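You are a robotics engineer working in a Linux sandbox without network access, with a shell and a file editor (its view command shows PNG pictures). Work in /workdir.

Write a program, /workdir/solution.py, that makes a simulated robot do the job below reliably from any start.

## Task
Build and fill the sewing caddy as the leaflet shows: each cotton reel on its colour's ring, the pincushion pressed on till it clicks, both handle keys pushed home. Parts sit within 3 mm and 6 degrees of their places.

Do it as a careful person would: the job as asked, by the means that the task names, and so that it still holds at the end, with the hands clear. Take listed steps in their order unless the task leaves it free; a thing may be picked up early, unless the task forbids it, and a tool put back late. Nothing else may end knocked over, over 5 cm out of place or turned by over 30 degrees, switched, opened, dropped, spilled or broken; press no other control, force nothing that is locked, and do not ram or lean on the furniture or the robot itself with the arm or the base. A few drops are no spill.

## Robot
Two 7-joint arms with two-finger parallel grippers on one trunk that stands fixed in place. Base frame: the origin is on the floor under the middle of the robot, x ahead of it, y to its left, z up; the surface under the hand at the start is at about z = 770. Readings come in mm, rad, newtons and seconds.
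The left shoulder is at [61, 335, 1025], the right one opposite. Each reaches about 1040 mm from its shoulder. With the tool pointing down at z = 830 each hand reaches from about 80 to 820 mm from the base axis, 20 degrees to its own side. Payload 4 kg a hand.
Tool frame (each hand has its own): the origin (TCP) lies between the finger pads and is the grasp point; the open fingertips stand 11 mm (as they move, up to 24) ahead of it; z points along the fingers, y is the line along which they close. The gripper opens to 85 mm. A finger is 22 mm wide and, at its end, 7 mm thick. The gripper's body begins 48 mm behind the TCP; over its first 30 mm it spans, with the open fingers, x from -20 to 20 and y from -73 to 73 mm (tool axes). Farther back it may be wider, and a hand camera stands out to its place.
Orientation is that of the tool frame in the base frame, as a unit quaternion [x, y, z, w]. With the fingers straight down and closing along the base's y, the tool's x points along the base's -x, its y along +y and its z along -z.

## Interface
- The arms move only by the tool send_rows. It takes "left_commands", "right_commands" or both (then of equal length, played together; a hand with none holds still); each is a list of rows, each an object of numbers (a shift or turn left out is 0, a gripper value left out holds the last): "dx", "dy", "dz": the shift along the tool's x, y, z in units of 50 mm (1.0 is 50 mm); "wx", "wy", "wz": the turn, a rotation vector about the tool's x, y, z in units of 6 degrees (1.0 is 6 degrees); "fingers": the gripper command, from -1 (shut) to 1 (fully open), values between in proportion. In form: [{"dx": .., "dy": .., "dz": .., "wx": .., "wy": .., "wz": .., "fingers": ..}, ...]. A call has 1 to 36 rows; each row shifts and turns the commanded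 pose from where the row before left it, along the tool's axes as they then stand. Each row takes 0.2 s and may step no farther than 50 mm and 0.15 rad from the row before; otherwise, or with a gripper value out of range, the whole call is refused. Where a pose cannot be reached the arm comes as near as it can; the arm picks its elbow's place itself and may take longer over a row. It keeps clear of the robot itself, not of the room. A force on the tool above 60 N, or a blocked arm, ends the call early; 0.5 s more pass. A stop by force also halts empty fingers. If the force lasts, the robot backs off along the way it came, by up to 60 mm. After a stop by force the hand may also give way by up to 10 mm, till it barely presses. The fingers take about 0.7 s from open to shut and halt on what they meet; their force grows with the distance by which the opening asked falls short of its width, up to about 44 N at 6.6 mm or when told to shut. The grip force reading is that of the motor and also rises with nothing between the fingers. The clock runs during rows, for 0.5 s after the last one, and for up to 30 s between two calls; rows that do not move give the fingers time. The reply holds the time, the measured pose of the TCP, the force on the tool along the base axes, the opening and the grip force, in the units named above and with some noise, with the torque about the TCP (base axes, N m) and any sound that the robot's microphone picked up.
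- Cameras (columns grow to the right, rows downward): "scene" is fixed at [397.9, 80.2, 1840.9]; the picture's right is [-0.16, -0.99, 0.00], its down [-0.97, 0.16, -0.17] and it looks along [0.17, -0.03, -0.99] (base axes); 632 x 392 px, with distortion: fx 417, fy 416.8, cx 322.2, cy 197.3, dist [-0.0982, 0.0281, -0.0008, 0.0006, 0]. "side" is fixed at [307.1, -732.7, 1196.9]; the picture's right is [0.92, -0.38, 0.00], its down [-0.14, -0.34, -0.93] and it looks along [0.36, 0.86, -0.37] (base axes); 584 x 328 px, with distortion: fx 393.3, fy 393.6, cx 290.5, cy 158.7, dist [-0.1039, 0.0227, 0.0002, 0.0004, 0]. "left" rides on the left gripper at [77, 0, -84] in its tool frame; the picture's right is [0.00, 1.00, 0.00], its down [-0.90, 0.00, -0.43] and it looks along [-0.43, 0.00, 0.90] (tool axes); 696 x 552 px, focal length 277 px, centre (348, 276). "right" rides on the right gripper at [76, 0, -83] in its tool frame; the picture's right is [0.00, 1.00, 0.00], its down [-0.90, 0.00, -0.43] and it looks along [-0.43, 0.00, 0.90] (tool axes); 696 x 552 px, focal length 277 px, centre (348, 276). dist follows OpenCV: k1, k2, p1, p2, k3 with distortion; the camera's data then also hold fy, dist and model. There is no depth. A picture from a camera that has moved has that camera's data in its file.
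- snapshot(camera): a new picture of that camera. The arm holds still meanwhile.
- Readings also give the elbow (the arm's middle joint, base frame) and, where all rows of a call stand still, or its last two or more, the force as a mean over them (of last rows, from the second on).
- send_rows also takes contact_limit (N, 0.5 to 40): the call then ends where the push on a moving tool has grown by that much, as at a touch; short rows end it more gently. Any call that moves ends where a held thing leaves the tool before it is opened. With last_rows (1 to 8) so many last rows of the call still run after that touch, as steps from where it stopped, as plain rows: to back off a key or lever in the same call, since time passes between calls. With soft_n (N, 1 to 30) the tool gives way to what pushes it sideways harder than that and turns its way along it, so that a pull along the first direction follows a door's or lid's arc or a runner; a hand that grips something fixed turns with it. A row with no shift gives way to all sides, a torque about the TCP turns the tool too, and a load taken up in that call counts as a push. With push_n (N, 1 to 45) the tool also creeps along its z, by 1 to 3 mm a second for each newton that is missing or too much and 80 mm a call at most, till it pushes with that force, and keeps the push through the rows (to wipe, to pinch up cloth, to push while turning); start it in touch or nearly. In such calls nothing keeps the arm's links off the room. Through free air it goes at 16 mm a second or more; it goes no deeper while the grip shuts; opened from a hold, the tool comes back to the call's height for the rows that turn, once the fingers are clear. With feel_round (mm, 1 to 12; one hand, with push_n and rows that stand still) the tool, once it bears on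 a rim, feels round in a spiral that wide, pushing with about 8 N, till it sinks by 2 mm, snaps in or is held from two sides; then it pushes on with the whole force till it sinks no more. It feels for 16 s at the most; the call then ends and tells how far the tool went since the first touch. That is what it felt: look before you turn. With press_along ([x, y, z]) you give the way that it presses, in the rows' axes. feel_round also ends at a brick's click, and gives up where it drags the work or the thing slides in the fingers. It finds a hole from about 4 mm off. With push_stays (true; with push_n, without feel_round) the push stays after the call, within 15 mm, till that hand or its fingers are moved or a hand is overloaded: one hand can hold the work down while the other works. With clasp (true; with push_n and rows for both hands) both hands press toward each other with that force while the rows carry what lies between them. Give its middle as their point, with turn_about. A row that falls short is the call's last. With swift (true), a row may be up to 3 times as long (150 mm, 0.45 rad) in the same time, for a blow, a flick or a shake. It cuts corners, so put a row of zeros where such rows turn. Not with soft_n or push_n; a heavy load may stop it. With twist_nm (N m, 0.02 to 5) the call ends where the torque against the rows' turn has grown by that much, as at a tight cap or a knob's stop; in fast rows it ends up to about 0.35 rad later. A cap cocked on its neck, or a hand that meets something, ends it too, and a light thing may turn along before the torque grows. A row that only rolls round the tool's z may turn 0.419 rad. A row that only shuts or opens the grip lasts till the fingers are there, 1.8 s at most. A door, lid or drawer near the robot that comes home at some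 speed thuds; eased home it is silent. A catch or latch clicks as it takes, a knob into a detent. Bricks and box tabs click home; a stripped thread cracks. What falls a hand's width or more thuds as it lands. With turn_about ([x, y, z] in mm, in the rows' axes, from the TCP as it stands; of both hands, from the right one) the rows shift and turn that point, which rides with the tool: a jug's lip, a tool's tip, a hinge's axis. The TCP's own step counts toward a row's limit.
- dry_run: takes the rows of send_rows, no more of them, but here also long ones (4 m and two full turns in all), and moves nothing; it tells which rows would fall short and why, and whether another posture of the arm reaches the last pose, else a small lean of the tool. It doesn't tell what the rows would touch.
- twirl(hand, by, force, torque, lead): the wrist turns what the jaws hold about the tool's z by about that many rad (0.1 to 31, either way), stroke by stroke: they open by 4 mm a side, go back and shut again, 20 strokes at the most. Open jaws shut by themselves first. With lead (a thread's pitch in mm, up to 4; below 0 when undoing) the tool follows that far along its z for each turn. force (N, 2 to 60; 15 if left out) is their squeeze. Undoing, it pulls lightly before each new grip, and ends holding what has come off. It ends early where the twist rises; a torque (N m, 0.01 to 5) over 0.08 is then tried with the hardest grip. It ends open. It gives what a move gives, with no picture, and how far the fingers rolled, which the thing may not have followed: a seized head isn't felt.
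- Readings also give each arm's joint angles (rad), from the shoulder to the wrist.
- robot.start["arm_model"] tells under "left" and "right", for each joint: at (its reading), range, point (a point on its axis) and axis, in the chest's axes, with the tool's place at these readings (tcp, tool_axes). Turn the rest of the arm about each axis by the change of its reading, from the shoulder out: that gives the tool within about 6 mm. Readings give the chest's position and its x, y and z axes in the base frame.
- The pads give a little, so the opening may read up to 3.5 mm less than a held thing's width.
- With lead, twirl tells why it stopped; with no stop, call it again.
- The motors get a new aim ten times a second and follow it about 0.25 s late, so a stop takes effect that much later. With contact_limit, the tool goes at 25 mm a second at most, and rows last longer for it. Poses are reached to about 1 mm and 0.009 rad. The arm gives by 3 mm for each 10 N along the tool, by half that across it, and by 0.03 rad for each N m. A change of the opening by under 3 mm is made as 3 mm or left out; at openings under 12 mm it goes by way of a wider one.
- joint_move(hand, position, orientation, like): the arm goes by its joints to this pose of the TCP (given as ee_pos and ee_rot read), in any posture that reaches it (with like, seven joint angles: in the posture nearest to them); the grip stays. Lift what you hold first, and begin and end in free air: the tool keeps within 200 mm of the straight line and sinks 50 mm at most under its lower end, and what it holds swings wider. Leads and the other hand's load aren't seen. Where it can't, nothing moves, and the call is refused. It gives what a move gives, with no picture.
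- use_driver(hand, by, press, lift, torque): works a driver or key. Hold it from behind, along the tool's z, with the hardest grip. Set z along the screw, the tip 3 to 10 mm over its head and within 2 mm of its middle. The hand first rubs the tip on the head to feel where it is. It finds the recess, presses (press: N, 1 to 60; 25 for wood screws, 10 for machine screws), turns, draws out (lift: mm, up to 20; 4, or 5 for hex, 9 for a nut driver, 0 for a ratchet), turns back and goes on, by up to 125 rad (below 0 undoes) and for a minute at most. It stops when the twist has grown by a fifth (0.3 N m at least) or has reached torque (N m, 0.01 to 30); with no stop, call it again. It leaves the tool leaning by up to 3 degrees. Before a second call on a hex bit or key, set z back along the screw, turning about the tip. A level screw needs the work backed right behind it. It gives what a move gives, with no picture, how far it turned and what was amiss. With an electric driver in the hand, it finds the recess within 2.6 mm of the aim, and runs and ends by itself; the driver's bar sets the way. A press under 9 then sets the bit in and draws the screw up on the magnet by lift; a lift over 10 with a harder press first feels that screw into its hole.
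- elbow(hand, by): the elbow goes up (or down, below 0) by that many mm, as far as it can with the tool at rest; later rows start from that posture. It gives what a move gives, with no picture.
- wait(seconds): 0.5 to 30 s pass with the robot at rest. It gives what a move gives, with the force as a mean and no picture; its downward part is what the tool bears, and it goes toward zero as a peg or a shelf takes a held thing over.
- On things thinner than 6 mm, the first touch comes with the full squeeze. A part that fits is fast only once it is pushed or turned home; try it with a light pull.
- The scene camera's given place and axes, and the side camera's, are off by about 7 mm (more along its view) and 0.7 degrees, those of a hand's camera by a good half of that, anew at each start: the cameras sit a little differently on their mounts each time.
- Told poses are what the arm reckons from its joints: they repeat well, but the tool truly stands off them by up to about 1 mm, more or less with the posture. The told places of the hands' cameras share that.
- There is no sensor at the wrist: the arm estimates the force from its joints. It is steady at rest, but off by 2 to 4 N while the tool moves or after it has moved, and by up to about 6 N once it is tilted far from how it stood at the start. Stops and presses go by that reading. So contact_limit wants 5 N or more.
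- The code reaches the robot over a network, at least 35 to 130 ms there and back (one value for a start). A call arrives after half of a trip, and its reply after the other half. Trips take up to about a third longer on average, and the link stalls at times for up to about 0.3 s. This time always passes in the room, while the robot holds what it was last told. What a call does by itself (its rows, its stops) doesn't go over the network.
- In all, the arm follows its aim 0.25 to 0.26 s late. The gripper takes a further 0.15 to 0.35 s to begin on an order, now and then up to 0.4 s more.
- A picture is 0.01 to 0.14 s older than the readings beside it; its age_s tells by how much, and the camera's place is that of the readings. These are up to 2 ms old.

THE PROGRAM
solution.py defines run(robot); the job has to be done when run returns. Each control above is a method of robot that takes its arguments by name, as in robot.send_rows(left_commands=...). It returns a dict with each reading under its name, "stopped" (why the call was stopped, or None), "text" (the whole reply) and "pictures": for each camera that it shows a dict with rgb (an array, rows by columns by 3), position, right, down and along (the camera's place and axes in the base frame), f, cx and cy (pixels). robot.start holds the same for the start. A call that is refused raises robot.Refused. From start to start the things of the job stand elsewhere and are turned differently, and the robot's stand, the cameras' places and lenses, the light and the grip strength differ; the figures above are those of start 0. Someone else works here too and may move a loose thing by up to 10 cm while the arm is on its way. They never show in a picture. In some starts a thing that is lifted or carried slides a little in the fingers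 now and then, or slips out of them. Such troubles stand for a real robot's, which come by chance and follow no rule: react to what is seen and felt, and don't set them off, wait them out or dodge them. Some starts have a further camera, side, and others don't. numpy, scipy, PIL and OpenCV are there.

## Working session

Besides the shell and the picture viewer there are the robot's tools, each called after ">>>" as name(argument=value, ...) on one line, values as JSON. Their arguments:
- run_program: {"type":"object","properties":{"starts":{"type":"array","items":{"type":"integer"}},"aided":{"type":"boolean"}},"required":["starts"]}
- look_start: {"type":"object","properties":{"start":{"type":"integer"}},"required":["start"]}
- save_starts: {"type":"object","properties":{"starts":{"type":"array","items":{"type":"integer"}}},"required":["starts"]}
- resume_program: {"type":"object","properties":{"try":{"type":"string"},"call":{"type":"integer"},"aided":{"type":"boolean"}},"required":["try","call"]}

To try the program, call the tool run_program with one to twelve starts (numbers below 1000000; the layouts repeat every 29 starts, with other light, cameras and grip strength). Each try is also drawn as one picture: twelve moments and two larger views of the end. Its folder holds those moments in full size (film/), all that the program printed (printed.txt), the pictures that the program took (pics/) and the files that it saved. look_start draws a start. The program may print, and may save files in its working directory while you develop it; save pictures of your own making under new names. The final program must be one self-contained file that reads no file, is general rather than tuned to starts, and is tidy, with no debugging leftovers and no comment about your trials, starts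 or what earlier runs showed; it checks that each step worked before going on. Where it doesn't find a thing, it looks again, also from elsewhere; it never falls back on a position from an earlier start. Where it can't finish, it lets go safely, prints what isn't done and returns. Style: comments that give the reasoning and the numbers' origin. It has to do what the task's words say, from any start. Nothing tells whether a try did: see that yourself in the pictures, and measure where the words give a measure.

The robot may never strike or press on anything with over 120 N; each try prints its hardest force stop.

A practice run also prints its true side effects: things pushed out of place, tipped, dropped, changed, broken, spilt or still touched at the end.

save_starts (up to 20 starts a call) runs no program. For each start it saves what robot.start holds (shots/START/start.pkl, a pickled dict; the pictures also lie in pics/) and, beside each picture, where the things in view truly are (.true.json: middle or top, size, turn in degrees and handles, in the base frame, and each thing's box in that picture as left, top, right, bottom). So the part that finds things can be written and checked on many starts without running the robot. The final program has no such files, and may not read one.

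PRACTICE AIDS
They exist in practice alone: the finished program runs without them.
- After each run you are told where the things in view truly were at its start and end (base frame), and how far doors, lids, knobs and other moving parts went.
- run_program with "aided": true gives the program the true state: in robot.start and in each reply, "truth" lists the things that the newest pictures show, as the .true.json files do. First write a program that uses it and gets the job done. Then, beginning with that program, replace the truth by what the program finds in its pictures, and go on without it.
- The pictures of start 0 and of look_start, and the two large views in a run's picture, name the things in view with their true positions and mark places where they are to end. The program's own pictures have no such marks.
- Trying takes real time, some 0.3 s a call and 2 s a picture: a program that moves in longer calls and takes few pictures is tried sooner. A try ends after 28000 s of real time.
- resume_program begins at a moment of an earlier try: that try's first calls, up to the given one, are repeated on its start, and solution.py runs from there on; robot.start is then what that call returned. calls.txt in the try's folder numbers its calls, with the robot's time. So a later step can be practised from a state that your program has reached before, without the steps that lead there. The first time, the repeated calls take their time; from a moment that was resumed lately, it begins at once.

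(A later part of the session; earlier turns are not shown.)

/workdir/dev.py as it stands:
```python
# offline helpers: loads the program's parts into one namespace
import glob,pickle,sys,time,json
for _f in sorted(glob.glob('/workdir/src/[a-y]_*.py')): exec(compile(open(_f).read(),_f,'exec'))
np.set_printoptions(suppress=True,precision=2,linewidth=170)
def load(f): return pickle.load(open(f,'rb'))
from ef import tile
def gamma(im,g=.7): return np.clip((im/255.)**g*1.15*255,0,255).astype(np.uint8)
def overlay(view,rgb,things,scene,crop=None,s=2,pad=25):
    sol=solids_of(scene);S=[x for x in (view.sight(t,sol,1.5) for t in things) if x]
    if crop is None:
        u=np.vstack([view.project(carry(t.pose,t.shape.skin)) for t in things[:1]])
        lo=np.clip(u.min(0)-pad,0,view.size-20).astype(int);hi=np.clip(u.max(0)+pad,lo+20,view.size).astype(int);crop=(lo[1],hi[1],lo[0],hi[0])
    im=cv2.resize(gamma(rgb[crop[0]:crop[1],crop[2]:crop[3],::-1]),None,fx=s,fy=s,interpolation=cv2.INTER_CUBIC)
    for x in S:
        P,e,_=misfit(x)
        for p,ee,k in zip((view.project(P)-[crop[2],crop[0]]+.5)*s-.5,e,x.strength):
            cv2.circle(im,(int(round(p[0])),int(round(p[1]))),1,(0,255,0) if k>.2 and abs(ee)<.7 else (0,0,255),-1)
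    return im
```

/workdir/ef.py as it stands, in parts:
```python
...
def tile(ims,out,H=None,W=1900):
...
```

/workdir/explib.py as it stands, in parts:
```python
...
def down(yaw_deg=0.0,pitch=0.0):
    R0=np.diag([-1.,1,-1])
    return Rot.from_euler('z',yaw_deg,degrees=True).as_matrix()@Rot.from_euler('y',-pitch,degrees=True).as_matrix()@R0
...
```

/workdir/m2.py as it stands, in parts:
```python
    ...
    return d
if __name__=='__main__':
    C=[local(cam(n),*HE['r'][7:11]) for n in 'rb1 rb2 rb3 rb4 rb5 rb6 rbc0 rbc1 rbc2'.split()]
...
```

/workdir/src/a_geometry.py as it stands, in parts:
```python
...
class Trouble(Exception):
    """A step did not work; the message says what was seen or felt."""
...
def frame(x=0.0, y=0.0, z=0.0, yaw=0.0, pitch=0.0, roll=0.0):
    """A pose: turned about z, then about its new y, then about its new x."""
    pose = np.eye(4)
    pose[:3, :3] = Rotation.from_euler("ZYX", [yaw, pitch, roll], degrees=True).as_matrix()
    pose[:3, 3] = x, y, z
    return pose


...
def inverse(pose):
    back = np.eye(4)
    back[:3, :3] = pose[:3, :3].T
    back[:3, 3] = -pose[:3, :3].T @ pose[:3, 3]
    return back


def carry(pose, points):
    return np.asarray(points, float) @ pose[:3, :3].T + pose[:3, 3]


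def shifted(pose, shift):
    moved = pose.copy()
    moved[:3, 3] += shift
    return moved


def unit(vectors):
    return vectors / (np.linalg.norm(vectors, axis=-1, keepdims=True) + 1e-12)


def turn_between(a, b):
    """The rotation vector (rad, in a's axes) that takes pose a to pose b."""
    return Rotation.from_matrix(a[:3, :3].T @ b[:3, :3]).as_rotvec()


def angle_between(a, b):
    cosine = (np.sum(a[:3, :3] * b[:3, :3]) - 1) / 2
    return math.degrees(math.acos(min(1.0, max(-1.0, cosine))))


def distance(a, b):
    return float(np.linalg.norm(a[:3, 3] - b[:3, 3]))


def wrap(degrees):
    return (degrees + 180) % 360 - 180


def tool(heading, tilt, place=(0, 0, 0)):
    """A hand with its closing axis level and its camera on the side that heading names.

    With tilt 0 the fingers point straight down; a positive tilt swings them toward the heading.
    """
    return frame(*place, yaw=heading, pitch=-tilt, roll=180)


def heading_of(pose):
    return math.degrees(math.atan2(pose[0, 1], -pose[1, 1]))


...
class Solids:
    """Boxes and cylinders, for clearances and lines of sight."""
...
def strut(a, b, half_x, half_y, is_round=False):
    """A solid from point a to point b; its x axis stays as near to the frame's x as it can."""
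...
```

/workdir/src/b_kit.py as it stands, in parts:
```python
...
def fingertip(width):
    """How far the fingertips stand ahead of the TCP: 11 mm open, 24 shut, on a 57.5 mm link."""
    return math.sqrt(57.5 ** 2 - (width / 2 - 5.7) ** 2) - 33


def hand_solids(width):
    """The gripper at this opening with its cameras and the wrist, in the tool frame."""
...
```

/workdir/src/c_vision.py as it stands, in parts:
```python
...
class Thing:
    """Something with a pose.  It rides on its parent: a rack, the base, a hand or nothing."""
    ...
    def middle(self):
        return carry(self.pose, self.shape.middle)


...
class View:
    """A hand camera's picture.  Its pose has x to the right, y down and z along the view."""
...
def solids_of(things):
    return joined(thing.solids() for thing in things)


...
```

```bash
cd /workdir && cat > src/d_arm.py <<'EOF'
# ---------------------------------------------------------------- the arms

def between(a, b, length, angle, other_way=False):
    """Poses from a (left out) to b, at most length and angle apart.

    The change of heading is made about the vertical, so that an upright load stays upright.
    """
    yaw = wrap(heading_of(b) - heading_of(a))
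    if other_way:
        yaw -= math.copysign(360, yaw)
    rest = turn_between(a, frame(yaw=-yaw) @ b)
    count = math.ceil(max(distance(a, b) / length, (abs(yaw) + np.degrees(np.linalg.norm(rest))) / angle, 1))
    shares = np.arange(1, count + 1)[:, None] / count
    poses = np.tile(np.eye(4), (count, 1, 1))
    poses[:, :3, :3] = (Rotation.from_rotvec(shares * math.radians(yaw) * UP).as_matrix() @ a[:3, :3]
                        @ Rotation.from_rotvec(shares * rest).as_matrix())
    poses[:, :3, 3] = a[:3, 3] + shares * (b[:3, 3] - a[:3, 3])
    return list(poses)


class Arm:
    """One arm.  Each move starts from the measured pose, so it also takes out the last one's error."""

    def __init__(self, robot, side):
        self.robot, self.side = robot, side
        self.other = self.load = None
        self.outward = 1 if side == "left" else -1
        self.read(robot.start)
        model = robot.start["arm_model"][side]
        joints = np.array(model["point"] + [model["tcp"]]) @ np.array(robot.start["chest axes"])
        joints += robot.start["chest position"]
        self.shoulder = np.append(joints[0, :2], joints[1, 2])
        self.upper, self.fore, self.wrist = np.linalg.norm(np.diff(joints[[1, 3, 5, 7]], axis=0), axis=1)
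        camera, picture = np.eye(4), robot.start["pictures"][side]
        camera[:3, :3] = Rotation.from_matrix(np.column_stack(
            [picture[axis] for axis in ("right", "down", "along")])).as_matrix()
        camera[:3, 3] = picture["position"]
        self.mount = inverse(self.pose) @ camera

    def read(self, reply):
        self.pose = np.eye(4)
        self.pose[:3, :3] = Rotation.from_quat(reply[self.side + "_ee_rot"]).as_matrix()
        self.pose[:3, 3] = reply[self.side + "_ee_pos"]
        self.force = np.array(reply[self.side + "_wrist_force"])
        self.elbow = np.array(reply[self.side + "_elbow"])
        self.joints = reply[self.side + "_joint angles"]
        self.width = min(max(reply[self.side + "_gripper_width"], 0.0), 85.4)

    def send(self, rows, **options):
        """Plays the rows; returns why they were cut short, or None."""
        self.heard = ""
        for first in range(0, len(rows), 36):
            reply = self.robot.send_rows(**{self.side + "_commands": rows[first:first + 36]}, **options)
            self.read(reply)
            self.other.read(reply)
            self.heard += reply["text"]
            if reply["stopped"]:
                return reply["stopped"]
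        return None

    def follow(self, poses, opening=None, **options):
        rows = []
        for a, b in zip([self.pose] + poses, poses):
            # A row counts in units of 50 mm and of 6 degrees.
            step = np.concatenate([(inverse(a) @ b)[:3, 3] / 50, np.degrees(turn_between(a, b)) / 6])
            rows.append(dict(zip(("dx", "dy", "dz", "wx", "wy", "wz"), step.tolist())))
        if opening is not None:
            rows[0]["fingers"] = min(opening / 42.5 - 1, 1.0)
        return self.send(rows, **options)

    def move(self, goal, step=10.0, **options):
        return self.follow(between(self.pose, goal, step, 3.0), **options)

    def settle(self, goal, within=0.25, tries=4):
        """Joint friction leaves about half a millimetre of a move undone: ask again for the rest."""
        for _ in range(tries):
            stopped = self.move(goal, contact_limit=8)
            if stopped or (np.linalg.norm((self.pose - goal)[:2, 3]) < within
                           and angle_between(self.pose, goal) < 0.3):
                return stopped
        return None

    def grip(self, opening):
        self.send([{"fingers": min(opening / 42.5 - 1, 1.0)}])
        self.send([{}])

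    def press(self, way, force, rows=4, **options):
        along = (self.pose[:3, :3].T @ way).tolist()
        return self.send([{}] * rows, push_n=force, press_along=along, **options)

    def solids(self):
        wrist = carry(self.pose, [0, 0, -self.wrist])
        return (hand_solids(self.width).at(self.pose) + strut(wrist, self.elbow, 45, 45, True)
                + strut(self.elbow, self.shoulder, 50, 50, True))

    def look(self):
        picture = self.robot.snapshot(camera=self.side)["pictures"][self.side]
        return View(picture, self.pose @ self.mount, self.solids() + self.other.solids())

    def facing(self, point, heading, tilt, away):
        """The pose from which the camera has the point so far away, in the clear part of its picture."""
        pose = tool(heading, tilt)
        sight = pose[:3, :3] @ self.mount[:3, :3] @ unit(np.array([0, -0.35, 1]))
        return shifted(pose, point - away * sight - pose[:3, :3] @ self.mount[:3, 3])

    def bearing(self, point):
        return math.degrees(math.atan2(point[1] - self.shoulder[1], point[0] - self.shoulder[0]))

    def posture(self, poses):
        """For each tool pose: the room left to the joints (below 0: out of reach), wrist and elbow.

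        The elbow is taken to be up.  Room is in mm of reach, with 100 mm to a joint's radian.
        """
        poses = np.reshape(poses, (-1, 4, 4))
        fingers = poses[:, :3, 2]
        wrist = poses[:, :3, 3] - self.wrist * fingers
        span = np.linalg.norm(wrist - self.shoulder, axis=1, keepdims=True)
        out = (wrist - self.shoulder) / span
        hinge = unit(np.cross(UP, out))
        along = (self.upper ** 2 - self.fore ** 2 + span ** 2) / (2 * span)
        lift = np.sqrt(np.maximum(self.upper ** 2 - along ** 2, 0))
        elbow = self.shoulder + along * out + lift * np.cross(out, hinge)
        forearm = unit(wrist - elbow)
        bend = unit(np.cross(forearm, fingers))
        roll, flex, spin = (np.arccos(np.clip(np.sum(a * b, 1), -1, 1))
                            for a, b in ((hinge, bend), (forearm, fingers), (-bend, poses[:, :3, 1])))
        # The wrist bends to 2.04 rad and rolls and spins to 3.05; straight, it would flip over.
        room = np.min([self.upper + self.fore - 12 - span[:, 0], span[:, 0] - 280, 100 * (1.95 - flex),
                       100 * (flex - 0.35), 100 * (2.2 - roll), 100 * (2.5 - spin)], 0)
        return room, wrist, elbow

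    def room(self, poses):
        return self.posture(poses)[0]


EOF
cat > src/e_steps.py <<'EOF'
# ---------------------------------------------------------------- the leaflet's steps

@dataclass(eq=False)
class Grasp:
    pose: np.ndarray    # of the tool in the part's frame
    width: float
    short: float        # how far before its seat the part is let go, for want of room for the fingers
    cost: float


def grasps(heading, width, low, depth, at=(0, 0), short=0.0, cost=0.0, tilts=range(-40, 51, 5)):
    """Grasps with the fingertips' lowest corner at height low over the part's foot.

    The pads lie over the point at with the spot that is depth behind their tips.
    """
    found = []
    for tilt in tilts:
        # A pad is 22 mm wide, so a tilt lowers one of its corners.
        height = low + depth * math.cos(math.radians(tilt)) + 11 * abs(math.sin(math.radians(tilt)))
        pose = tool(heading, tilt, (*at, height)) @ frame(z=depth - fingertip(width))
        # Some tilt lets the hand's own camera look straight down; much of it shortens the contact.
        found.append(Grasp(pose, width, short, cost + ((tilt - 12) / 15) ** 2))
    return found


@dataclass(eq=False)
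class Kind:
    shape: Shape
    grasps: list
    travel: float    # from where the part meets its hole or post to where it is home
    push: float      # the force that makes sure of it


KINDS = {
    "divider": Kind(DIVIDER, grasps(90, 5, 21.5, 7) + grasps(90, 5, 21.5, 7, (0, -18), cost=3)
                    + grasps(0, 73, 21.5, 6, cost=8), 19, 10),
    "ribbon spool": Kind(RIBBON, grasps(0, 44.4, 10, 4, short=8), 30, 6),
    "thimble": Kind(THIMBLE, grasps(0, 19.7, 4, 8), 15, 6),
    "pincushion": Kind(CUSHION, grasps(0, 44, 18, 3), 7.5, 35),
    "pin": Kind(PIN, grasps(0, 6, 54, 14), 23.5, 10),
    "reel": Kind(REEL, grasps(0, 30, 28, 9) + grasps(0, 30, 35, 6, cost=3), 61.5, 6),
    "upright": Kind(UPRIGHT, grasps(90, 12, 98, 14) + grasps(0, 32, 92, 12, cost=2), 26, 10),
    "handle bar": Kind(BAR, grasps(0, 34, -4, 8), 31, 8),
    "key": Kind(KEY, grasps(0, 16, 2, 5, (-3, 0), short=6) + grasps(180, 16, 2, 5, (-3, 0), short=8), 24, 10),
}


class Part(Thing):
    """A part of the kit, with its seat: the pose in the base's frame in which it is home."""

    def __init__(self, name, rack, place, seat):
        self.kind = KINDS[name]
        super().__init__(name, self.kind.shape, place, rack)
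        self.seat = seat


def kit(reel_rack, wood_rack):
    """The parts in the leaflet's order, each where its rack has a place for it."""
    parts = [Part("divider", wood_rack, frame(x, -5, -12), frame(side * SLOT_X, POST_Y, -19))
             for x, side in ((-10, 1), (-70, -1))]
    parts += [Part(name, reel_rack, frame(x, -95), frame(post, POST_Y, POCKET_FLOOR))
              for name, x, post in (("ribbon spool", 72, 71), ("thimble", 0, 0), ("pincushion", -72, -71))]
    parts += [Part("pin", reel_rack, frame(42 * k, 100, -19), frame(x, RING_Y, -23.5))
              for k, x in zip(range(-2, 3), RING_X)]
    parts += [Part("reel", reel_rack, frame(*place), frame(x, RING_Y))
              for place, x in zip(((0, -25), (-36, 35), (72, -25), (-72, -25), (36, 35)), RING_X)]
    parts += [Part("upright", wood_rack, frame(x, 85, -20), frame(side * MORTISE_X, 0, -26))
              for x, side in ((-10, 1), (-70, -1))]
    parts += [Part("handle bar", wood_rack, frame(68, 0, 10, 90), frame(z=SHOULDER_Z))]
    # A key is home when its head meets the tenon: half a tenon and half a head before its middle.
    parts += [Part("key", wood_rack, frame(x, -104, 0, 90), frame(yaw=yaw) @ frame(MORTISE_X - 14, 0, SHOULDER_Z + 12))
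              for x, yaw in ((-10, 0), (-70, 180))]
    return parts


EOF
cat > src/f_room.py <<'EOF'
# ---------------------------------------------------------------- moving among the things

@dataclass
class Plan:
    arm: Arm
    grasp: Grasp
    pick: np.ndarray    # the part's pose where it is, and where it is to go, as the grasp takes them
    put: np.ndarray
    opening: float
    cost: float


class Room:
    """What stands where, and the ways between."""

    def __init__(self, robot):
        self.left, self.right = self.arms = Arm(robot, "left"), Arm(robot, "right")
        self.left.other, self.right.other = self.right, self.left
        self.things = []
        self.table = self.left.pose[2, 3]
        self.fixed = Solids()
        self.skins = {}

    def obstacles(self, *without):
        return self.fixed + solids_of(t for t in self.things if t not in without and t.parent not in self.arms)

    def hand_skin(self, opening):
        opening = round(opening)
        if opening not in self.skins:
            self.skins[opening] = hand_solids(min(opening, 85)).skin(5.0)
        return self.skins[opening]

    def apart(self, arm, pose, skin, other):
        """How far this arm, at that pose, stays from the other arm's solids."""
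        _, wrist, elbow = arm.posture(pose)
        links = np.vstack([np.linspace(wrist[0], elbow[0], 8), np.linspace(elbow[0], arm.shoulder, 8)])
        return min(other.gap(carry(pose, skin[::3]), 60), other.gap(links, 110) - 50)

    def route(self, arm, goal, opening):
        """The lowest way to the goal that keeps 12 mm from the things and 25 from the other arm."""
        obstacles, other = self.obstacles(), arm.other.solids()
        skin = self.hand_skin(max(opening, arm.width))
        if arm.load:
            skin = np.vstack([skin, carry(arm.load.local, arm.load.shape.skin)])
        start, ends = arm.pose, [obstacles.gap(carry(pose, skin)) for pose in (arm.pose, goal)]
        room = min(-4, arm.room([start, goal]).min() - 4)
        near = min(25, *[self.apart(arm, pose, skin, other) - 5 for pose in (start, goal)])
        top = max(start[2, 3], goal[2, 3])
        for height, draw in itertools.product((None, 0, 25, 50, 80, 110, 150, 200), (0, 70, 160)):
            corners = [start, goal]
            if height is not None:
                # Far out the arm can't rise much, so the way may also be drawn in toward the shoulder.
                corners[1:1] = [shifted(pose, (top + height - pose[2, 3]) * UP
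                                        + draw * unit((arm.shoulder - pose[:3, 3]) * [1, 1, 0])) for pose in corners]
            elif draw:
                continue
            margins = [min(12, *ends)] if height is None else [min(3, ends[0]), 12, min(3, ends[1])]
            for other_way in (False, True):
                turns = [other_way] if height is None else [False, other_way, False]
                legs = [between(a, b, 14, 5, turn) for a, b, turn in zip(corners, corners[1:], turns)]
                if arm.room(sum(legs, [])).min() < room:
                    continue
                if all(obstacles.gap(carry(pose, skin), 13) > margin - 0.7
                       for leg, margin in zip(legs, margins) for pose in leg) \
                        and all(self.apart(arm, pose, skin, other) > near for pose in sum(legs, [])[::2]):
                    return list(zip(corners, corners[1:], turns))
                break
        return None

    def travel(self, arm, goal, opening=None, may_clear=True):
        """Takes the hand to the goal; the other arm steps back if it is in the way."""
        width = arm.width if opening is None else opening
        blocked = self.apart(arm, goal, self.hand_skin(width), arm.other.solids()) < 25
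        legs = None if blocked else self.route(arm, goal, width)
        if legs is None and may_clear:
            self.rest(arm.other)
            legs = self.route(arm, goal, width)
        if legs is None:
            raise Trouble(f"no clear way for the {arm.side} hand")
        poses = []
        for a, b, other_way in legs:
            if distance(a, b) > 1 or len(legs) == 1 or angle_between(a, b) > 0.1:
                # A row that stands still keeps the arm from cutting the corner.
                poses += between(a, b, 30 if arm.load else 45, 8, other_way) + [b]
        stopped = arm.follow(poses or [goal], opening)
        if stopped or distance(arm.pose, goal) > 6:
            raise Trouble(f"the {arm.side} hand didn't get there: {stopped or 'it fell short'}")

    def rest(self, arm):
        """Draws the arm back to its own side, above everything on the table."""
        goal = tool(0, 20, (arm.shoulder[0] + 330, arm.shoulder[1] + 40 * arm.outward, self.table + 270))
        if distance(arm.pose, goal) > 20:
            self.travel(arm, goal, may_clear=False)

    def stance(self, arm, poses, grasp, opening, obstacles, rise, lean):
        """The best of the part's poses for this grasp, as (cost, pose), or None."""
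        tools = np.array(poses) @ grasp.pose
        raised = tools.copy()
        raised[:, 2, 3] += rise
        room = np.minimum(arm.room(tools), arm.room(raised))
        costs = np.maximum(45 - room, 0) / 9 + lean(tools)
        best, skin = None, self.hand_skin(opening)
        for k in np.argsort(costs):
            if best and costs[k] >= best[0]:
                break
            if room[k] < 0:
                continue
            gap = obstacles.gap(carry(tools[k], skin), 4)
            if gap > 1.2:
                gap = min(gap, *[obstacles.gap(carry(shifted(tools[k], z * UP), skin), 4) for z in (15, 35)])
            if gap > 1.2 and not (best and best[0] < costs[k] + 4 - gap):
                best = costs[k] + 4 - gap, poses[k]
        return best

    def plan(self, part, goals, arms=None):
        """The easiest way for one hand to take the part from where it is to one of the goal poses."""
        obstacles, best = self.obstacles(part), None
        picks = [part.pose @ turn for turn in part.shape.alike]
        for grasp in sorted(part.kind.grasps, key=lambda grasp: grasp.cost):
            if best and grasp.cost >= best.cost:
                break
            puts = [goal @ turn for goal in goals for turn in part.shape.alike]
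            for arm in arms or self.arms:
                def lean(tools, arm=arm):
                    # The arm is most at ease with its hand heading away from its shoulder.
                    off = [wrap(heading_of(pose) - arm.bearing(pose[:3, 3])) for pose in tools]
                    return (np.array(off) / 70) ** 2

                opening = min(grasp.width + 10, 85)
                pick = self.stance(arm, picks, grasp, opening, obstacles, 90, lean)
                put = pick and self.stance(arm, [shifted(pose, -grasp.short * way_in(part, pose)) for pose in puts],
                                           grasp, grasp.width + 6, obstacles, part.kind.travel + 20, lean)
                if put and not (best and best.cost <= grasp.cost + pick[0] + put[0]):
                    home = shifted(put[1], grasp.short * way_in(part, put[1]))
                    best = Plan(arm, grasp, pick[1], home, opening, grasp.cost + pick[0] + put[0])
        return best


def way_in(part, home):
    """The direction in which a part goes home: a key along its shank, all else straight down."""
    return home[:3, 0] if part.shape is KEY else -home[:3, 2]


EOF
cat > t2.py <<'EOF'
from dev import *
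class Rb:
    def __init__(s,k): s.start=load(f'shots/{k}/start.pkl')
def truth(k):
    T=[]
    for c in ('scene','left','right','side'):
        try: T+=json.load(open(f'shots/{k}/pics/000_{c}.true.json'))['things']
        except FileNotFoundError: pass
    return T
def setup(k):
    T=truth(k);f=lambda n:[t for t in T if t['name']==n]
    R=Room(Rb(k));R.table=770
    b=f('sewing caddy base')[0];base=Thing('base',BASE,frame(*b['centre'][:2],806,b['yaw']))
    b=f('red cotton reel')[0];rr=Thing('rr',REEL_RACK,frame(*b['centre'][:2],794,b['yaw'])@frame(-36,-35))
    b=f('caddy handle bar')[0];wr=Thing('wr',WOOD_RACK,frame(*b['centre'][:2],796,b['yaw']-90)@frame(-68,0))
    P=kit(rr,wr);U=[]
    for t in f('caddy upright'):
        if not any(abs(t['centre'][0]-u['centre'][0])+abs(t['centre'][1]-u['centre'][1])<5 for u in U): U.append(t)
    for p,t in zip([p for p in P if p.name=='upright'],U): p.put(frame(*t['centre'][:2],t['foot_top_z'][0],t['yaw']),None)
    R.things=[base,rr,wr]+P
    far=max(carry(base.pose,BASE.skin)[:,0].max()+10,815)
    R.fixed=box(250,1500,-1000,1000,700,770)+box(0,60,-320,200,0,320).at(frame(far,0,770,pitch=24))
    return R,base,P
if __name__=='__main__':
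  for k in map(int,sys.argv[1:]):
    R,base,P=setup(k);o=[];t=time.time()
    for p in P:
        pl=R.plan(p,[base.pose@p.seat])
        if pl:
            T=pl.put@pl.grasp.pose;tilt=math.degrees(math.asin(T[2,0]))
            o.append(f"{p.name[:3]}:{pl.arm.side[0]}{tilt:.0f}/{pl.cost:.0f}"+('' if pl.grasp.width==p.kind.grasps[0].width else 'w'))
        else: o.append(p.name[:3]+':NONE')
        p.put(base.pose@p.seat,base)
    print(k,' '.join(o),'%.0fs'%(time.time()-t),flush=True)
EOF
export OMP_NUM_THREADS=1; (python t2.py $(seq 0 2 28) > tmp/p0.txt &) ; python t2.py $(seq 1 2 27) > tmp/p1.txt; sleep 8; cat tmp/p0.txt tmp/p1.txt | sort -n
```

```text
0 div:l10/2 div:l5/1 rib:r-5/2 thi:l15/1 pin:l10/1 pin:r5/0 pin:r5/0 pin:r10/0 pin:r10/0 pin:r10/0 ree:r0/1 ree:r5/0 ree:r0/1 ree:l10/0 ree:r5/0 upr:l10/1 upr:l15/5 han:l5/0 key:l-20/17 key:l10/7 1s
1 div:l10/2 div:l5/1 rib:r15/2 thi:r0/1 pin:r0/2 pin:r25/1 pin:r15/0 pin:r10/0 pin:r10/0 pin:r10/0 ree:r25/2 ree:r20/1 ree:r10/0 ree:r5/0 ree:r10/0 upr:l10/1 upr:l10/1 han:l5/0 key:l0/5 key:l-15/11 1s
2 div:NONE div:l15/6 rib:r15/2 thi:r5/1 pin:r5/1 pin:r25/1 pin:r20/1 pin:r15/0 pin:r15/0 pin:r10/0 ree:r30/3 ree:r25/1 ree:r20/1 ree:r15/0 ree:r10/0 upr:l25/5w upr:l25/3 han:l10/0 key:l20/12 key:NONE 1s
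3 div:l10/6 div:l5/2 rib:r15/3 thi:r-5/1 pin:l10/2 pin:r20/1 pin:r15/0 pin:r10/0 pin:r10/0 pin:r10/0 ree:r20/1 ree:r15/1 ree:r15/1 ree:r10/1 ree:r10/0 upr:l25/4w upr:l10/1 han:l5/0 key:NONE key:NONE 1s
4 div:l10/0 div:l10/0 rib:r20/3 thi:r10/1 pin:r0/2 pin:r25/1 pin:r15/0 pin:r10/0 pin:r10/0 pin:r15/0 ree:r25/2 ree:r20/1 ree:r10/0 ree:r5/0 ree:r10/0 upr:l20/1 upr:l15/0 han:l10/3 key:l15/13 key:l0/7 1s
5 div:l10/1 div:l10/2 rib:l10/2 thi:l0/1 pin:l0/2 pin:r15/0 pin:r15/0 pin:r15/0 pin:r15/0 pin:r20/1 ree:l10/0 ree:l15/0 ree:l20/1 ree:l5/0 ree:l20/1 upr:l20/1 upr:l10/1 han:l5/1 key:l0/5 key:l-15/11 1s
6 div:l10/1 div:l10/1 rib:r5/2 thi:r0/1 pin:r0/2 pin:r15/0 pin:r15/0 pin:r15/0 pin:r15/0 pin:r15/1 ree:r20/1 ree:r10/0 ree:r5/0 ree:r5/0 ree:r5/0 upr:l20/1 upr:l15/2 han:l5/1 key:l5/5 key:l-10/9 1s
7 div:l10/1 div:l15/9w rib:r25/3 thi:l15/0 pin:l15/1 pin:r10/0 pin:r10/0 pin:r15/0 pin:r15/0 pin:r20/1 ree:r10/1 ree:r10/0 ree:r15/1 ree:l15/0 ree:r25/2 upr:l10/1 upr:NONE han:l10/0 key:NONE key:l20/10 1s
8 div:l10/2 div:l10/2 rib:r10/2 thi:r0/1 pin:r5/1 pin:r15/0 pin:r15/0 pin:r15/0 pin:r10/0 pin:r10/1 ree:r10/0 ree:r10/0 ree:r5/0 ree:r5/0 ree:r5/0 upr:l10/0 upr:l10/0 han:l5/2 key:l-5/6 key:l-5/6 1s
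9 div:l15/9 div:l5/1 rib:r10/2 thi:r0/1 pin:r0/2 pin:r20/0 pin:r15/0 pin:r15/0 pin:r15/0 pin:r15/0 ree:r25/2 ree:r15/0 ree:r10/0 ree:r10/0 ree:r10/0 upr:l30/6w upr:l10/1 han:l10/1 key:r40/13 key:l-30/23 1s
10 div:l10/0 div:l5/0 rib:r5/2 thi:r0/1 pin:r5/2 pin:r15/0 pin:r15/0 pin:r15/1 pin:r15/1 pin:r15/1 ree:r10/0 ree:r10/0 ree:r5/0 ree:r5/0 ree:r5/0 upr:l10/0 upr:l15/0 han:l10/1 key:l0/6 key:l5/6 1s
11 div:l10/1 div:l5/0 rib:r15/3 thi:r-5/1 pin:l15/1 pin:r10/0 pin:r10/0 pin:r10/0 pin:r5/0 pin:r5/0 ree:r5/1 ree:r5/0 ree:r5/0 ree:r5/1 ree:r5/0 upr:l15/2 upr:l15/0 han:l5/1 key:l0/6 key:l0/5 1s
12 div:l5/1 div:l5/1 rib:r0/3 thi:r0/1 pin:r0/2 pin:r10/0 pin:r10/0 pin:r10/0 pin:r10/0 pin:r10/0 ree:r5/0 ree:r10/0 ree:r5/1 ree:r5/0 ree:r10/0 upr:l20/3w upr:l20/4w han:l10/0 key:r30/7 key:r40/11 1s
13 div:l10/1 div:l10/1 rib:r15/3 thi:r15/2 pin:r0/2 pin:r15/0 pin:r10/0 pin:r10/0 pin:r10/0 pin:r10/0 ree:r15/1 ree:r10/0 ree:r5/0 ree:r5/0 ree:r5/0 upr:l10/0 upr:l15/0 han:l5/5 key:l0/10 key:NONE 0s
14 div:l10/2 div:l20/9 rib:r0/2 thi:r15/2 pin:l25/2 pin:r10/0 pin:r10/0 pin:r10/0 pin:r15/0 pin:r20/1 ree:r0/1 ree:r5/0 ree:r5/0 ree:r15/1 ree:r20/1 upr:l15/2 upr:NONE han:r25/7 key:l-10/12 key:NONE 1s
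15 div:l10/0 div:l10/0 rib:l20/2 thi:l10/0 pin:l15/2 pin:l25/1 pin:r20/1 pin:r15/0 pin:r10/0 pin:r10/0 ree:l20/1 ree:l20/1 ree:r15/1 ree:l10/0 ree:r5/0 upr:l20/1 upr:l15/0 han:l5/6 key:l5/11 key:l5/10 1s
16 div:l10/3 div:l5/1 rib:l25/4 thi:l15/1 pin:l10/1 pin:r20/1 pin:r10/0 pin:r10/0 pin:r10/0 pin:r10/0 ree:l25/1 ree:r15/1 ree:r10/1 ree:l15/1 ree:r5/0 upr:l25/4w upr:l10/2 han:l5/0 key:l15/11 key:l-20/19 1s
17 div:l10/2 div:l10/5 rib:r-5/3 thi:r-5/2 pin:r-5/3 pin:r5/0 pin:r5/0 pin:r5/0 pin:r10/0 pin:r10/0 ree:r15/1 ree:r5/1 ree:r0/1 ree:l20/1 ree:r5/0 upr:l15/2w upr:l15/2 han:l10/0 key:l10/7 key:NONE 1s
18 div:l10/2 div:l10/3 rib:r0/2 thi:r-5/1 pin:l20/2 pin:r5/0 pin:r5/0 pin:r10/0 pin:r10/0 pin:r10/0 ree:r0/1 ree:r5/0 ree:r5/0 ree:r0/1 ree:r5/0 upr:l10/1 upr:l20/7w han:l5/0 key:l-20/18 key:NONE 1s
19 div:l10/0 div:l10/0 rib:r20/4 thi:l20/1 pin:l15/1 pin:r10/0 pin:r10/0 pin:r10/0 pin:r10/0 pin:r10/0 ree:r15/1 ree:r10/0 ree:r5/1 ree:r5/0 ree:r5/0 upr:l15/0 upr:l15/0 han:l10/2 key:l0/6 key:l10/11 1s
20 div:l10/3 div:l10/2 rib:r15/3 thi:l15/1 pin:l10/1 pin:r10/0 pin:r10/0 pin:r10/0 pin:r10/0 pin:r10/0 ree:r5/0 ree:r10/0 ree:r5/1 ree:r5/0 ree:r5/0 upr:l10/1 upr:l20/5w han:l5/0 key:NONE key:l10/7 1s
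21 div:l15/5 div:l10/1 rib:r15/3 thi:r0/2 pin:l20/2 pin:r20/1 pin:r15/0 pin:r10/0 pin:r10/0 pin:r10/0 ree:r25/2 ree:r15/1 ree:r10/1 ree:r0/1 ree:r5/0 upr:l25/8w upr:l15/0 han:l15/3 key:r35/13 key:l0/9 1s
22 div:l10/3 div:l15/10w rib:r15/3 thi:r15/1 pin:l25/2 pin:r15/0 pin:r10/0 pin:r10/0 pin:r10/0 pin:r15/0 ree:r5/0 ree:r10/0 ree:r5/0 ree:r10/0 ree:r20/1 upr:l15/3w upr:NONE han:l15/1 key:NONE key:r45/13 1s
23 div:l10/1 div:l5/1 rib:r0/2 thi:r0/1 pin:l20/2 pin:r5/0 pin:r10/0 pin:r10/0 pin:r10/0 pin:r20/0 ree:r5/0 ree:r10/0 ree:r5/0 ree:r15/1 ree:r20/1 upr:l10/0 upr:l20/1 han:l10/1 key:l0/7 key:l15/10 0s
24 div:l10/1 div:l10/0 rib:r0/3 thi:l20/1 pin:l10/1 pin:r10/0 pin:r10/0 pin:r10/0 pin:r10/0 pin:r5/0 ree:r15/1 ree:r5/0 ree:r5/1 ree:r0/1 ree:r5/0 upr:l20/1 upr:l15/1 han:l5/1 key:l10/7 key:l-10/11 1s
25 div:l10/1 div:l10/1 rib:r25/4 thi:l20/1 pin:l10/1 pin:r10/0 pin:r10/0 pin:r10/0 pin:r10/0 pin:r10/0 ree:r15/1 ree:r10/0 ree:r5/0 ree:r5/0 ree:r5/0 upr:l10/0 upr:l20/2 han:l5/1 key:l-5/8 key:l20/9 0s
26 div:l10/1 div:l10/5 rib:r15/4 thi:l5/0 pin:l10/1 pin:r10/0 pin:r10/0 pin:r10/0 pin:r15/0 pin:r20/1 ree:r5/1 ree:r5/0 ree:r15/1 ree:l10/0 ree:r25/2 upr:l15/1 upr:NONE han:l10/0 key:NONE key:l10/5 1s
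27 div:l10/0 div:l10/0 rib:r0/2 thi:r0/1 pin:l20/2 pin:r10/0 pin:r10/0 pin:r10/0 pin:r15/0 pin:r20/0 ree:r5/0 ree:r10/0 ree:r5/0 ree:r15/1 ree:r25/1 upr:l20/3 upr:l20/1 han:l10/2 key:l0/7 key:l10/11 0s
28 div:l10/3 div:l5/0 rib:r-5/2 thi:r-5/1 pin:l10/2 pin:r5/0 pin:r10/0 pin:r10/0 pin:r10/0 pin:r15/0 ree:r0/1 ree:r5/0 ree:r0/1 ree:l15/1 ree:r15/1 upr:l10/0 upr:l15/0 han:l5/1 key:l0/6 key:l0/5 1s
```

```bash
cd /workdir && cat > t3.py <<'EOF'
from t2 import *
for k in (7,14,22,26):
    R,base,P=setup(k)
    for p in P[:16]: p.put(base.pose@p.seat,base)
    p=P[16];ob=R.obstacles(p);a=R.left
    print(k,'pick',p.pose[:3,3],'put',(base.pose@p.seat)[:3,3])
    for g in p.kind.grasps:
        t=math.degrees(math.asin(g.pose[2,0]))
        if t<19 or round(t)%10: continue
        o=[]
        for T0,rise in((p.pose,90),(base.pose@p.seat,46)):
            b=max(((a.room([T,shifted(T,rise*UP)]).min(),ob.gap(carry(T,R.hand_skin(g.width+8)))) for T in [T0@s@g.pose for s in TWO_WAYS]));o.append(np.round(b,1))
        print('  ',g.width,round(t),o)
EOF
python t3.py
```

```text
7 pick [770. 447. 776.] put [784.896  49.631 780.   ]
   12 20 [array([52.3, 40. ]), array([-78.5,  35.2])]
   12 30 [array([18.4, 40. ]), array([-75.3,  37.6])]
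   12 40 [array([-11.8,  40. ]), array([-73.4,  38.1])]
   12 50 [array([-15.2,  40. ]), array([-72.8,  32.1])]
   32 20 [array([-29.5,  40. ]), array([22.7, 21.3])]
   32 30 [array([-23.5,  40. ]), array([30.8, 22.4])]
   32 40 [array([-18.5,  40. ]), array([-4. , 23.8])]
   32 50 [array([-15.,  40.]), array([-20.9,  25.3])]
14 pick [753. 212. 776.] put [814.289 -80.108 780.   ]
   12 20 [array([46.9, 40. ]), array([-105.7,   34.8])]
   12 30 [array([12.6, 40. ]), array([-77.3,  36.1])]
   12 40 [array([-21.1,  40. ]), array([-51.8,  37.4])]
   12 50 [array([-64.3,  40. ]), array([-30.3,  36.8])]
   32 20 [array([-25.,  40.]), array([-76.7,  21.3])]
   32 30 [array([-24.1,  40. ]), array([-34.2,  22.4])]
   32 40 [array([-23.9,  40. ]), array([ 5.2, 23.8])]
   32 50 [array([-24.4,  40. ]), array([39.5, 25.3])]
22 pick [795. 240. 776.] put [795.486 -58.747 780.   ]
   12 20 [array([40.8, 40. ]), array([-134.7,   34.8])]
   12 30 [array([22.1, 40. ]), array([-133. ,   36.1])]
   12 40 [array([-10.8,  40. ]), array([-132.3,   37.4])]
   12 50 [array([-18.5,  40. ]), array([-132.9,   36.8])]
   32 20 [array([-53.6,  40. ]), array([-29.4,  21.3])]
   32 30 [array([-49.5,  40. ]), array([25.4, 22.4])]
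   32 40 [array([-46.4,  40. ]), array([ 8.8, 23.8])]
   32 50 [array([-44.3,  40. ]), array([-23.6,  25.3])]
26 pick [813. 372. 776.] put [739.289 132.108 780.   ]
   12 20 [array([28.7, 40. ]), array([-8.3, 34.8])]
   12 30 [array([24.7, 40. ]), array([-3.3, 36.1])]
   12 40 [array([-10.2,  40. ]), array([ 0.2, 37.4])]
   12 50 [array([-30.4,  40. ]), array([ 1.9, 36.8])]
   32 20 [array([-71.5,  40. ]), array([48.4, 21.3])]
   32 30 [array([-69.8,  40. ]), array([15. , 22.4])]
   32 40 [array([-68.7,  40. ]), array([-14.3,  23.8])]
   32 50 [array([-68.5,  40. ]), array([-18.1,  25.3])]
```

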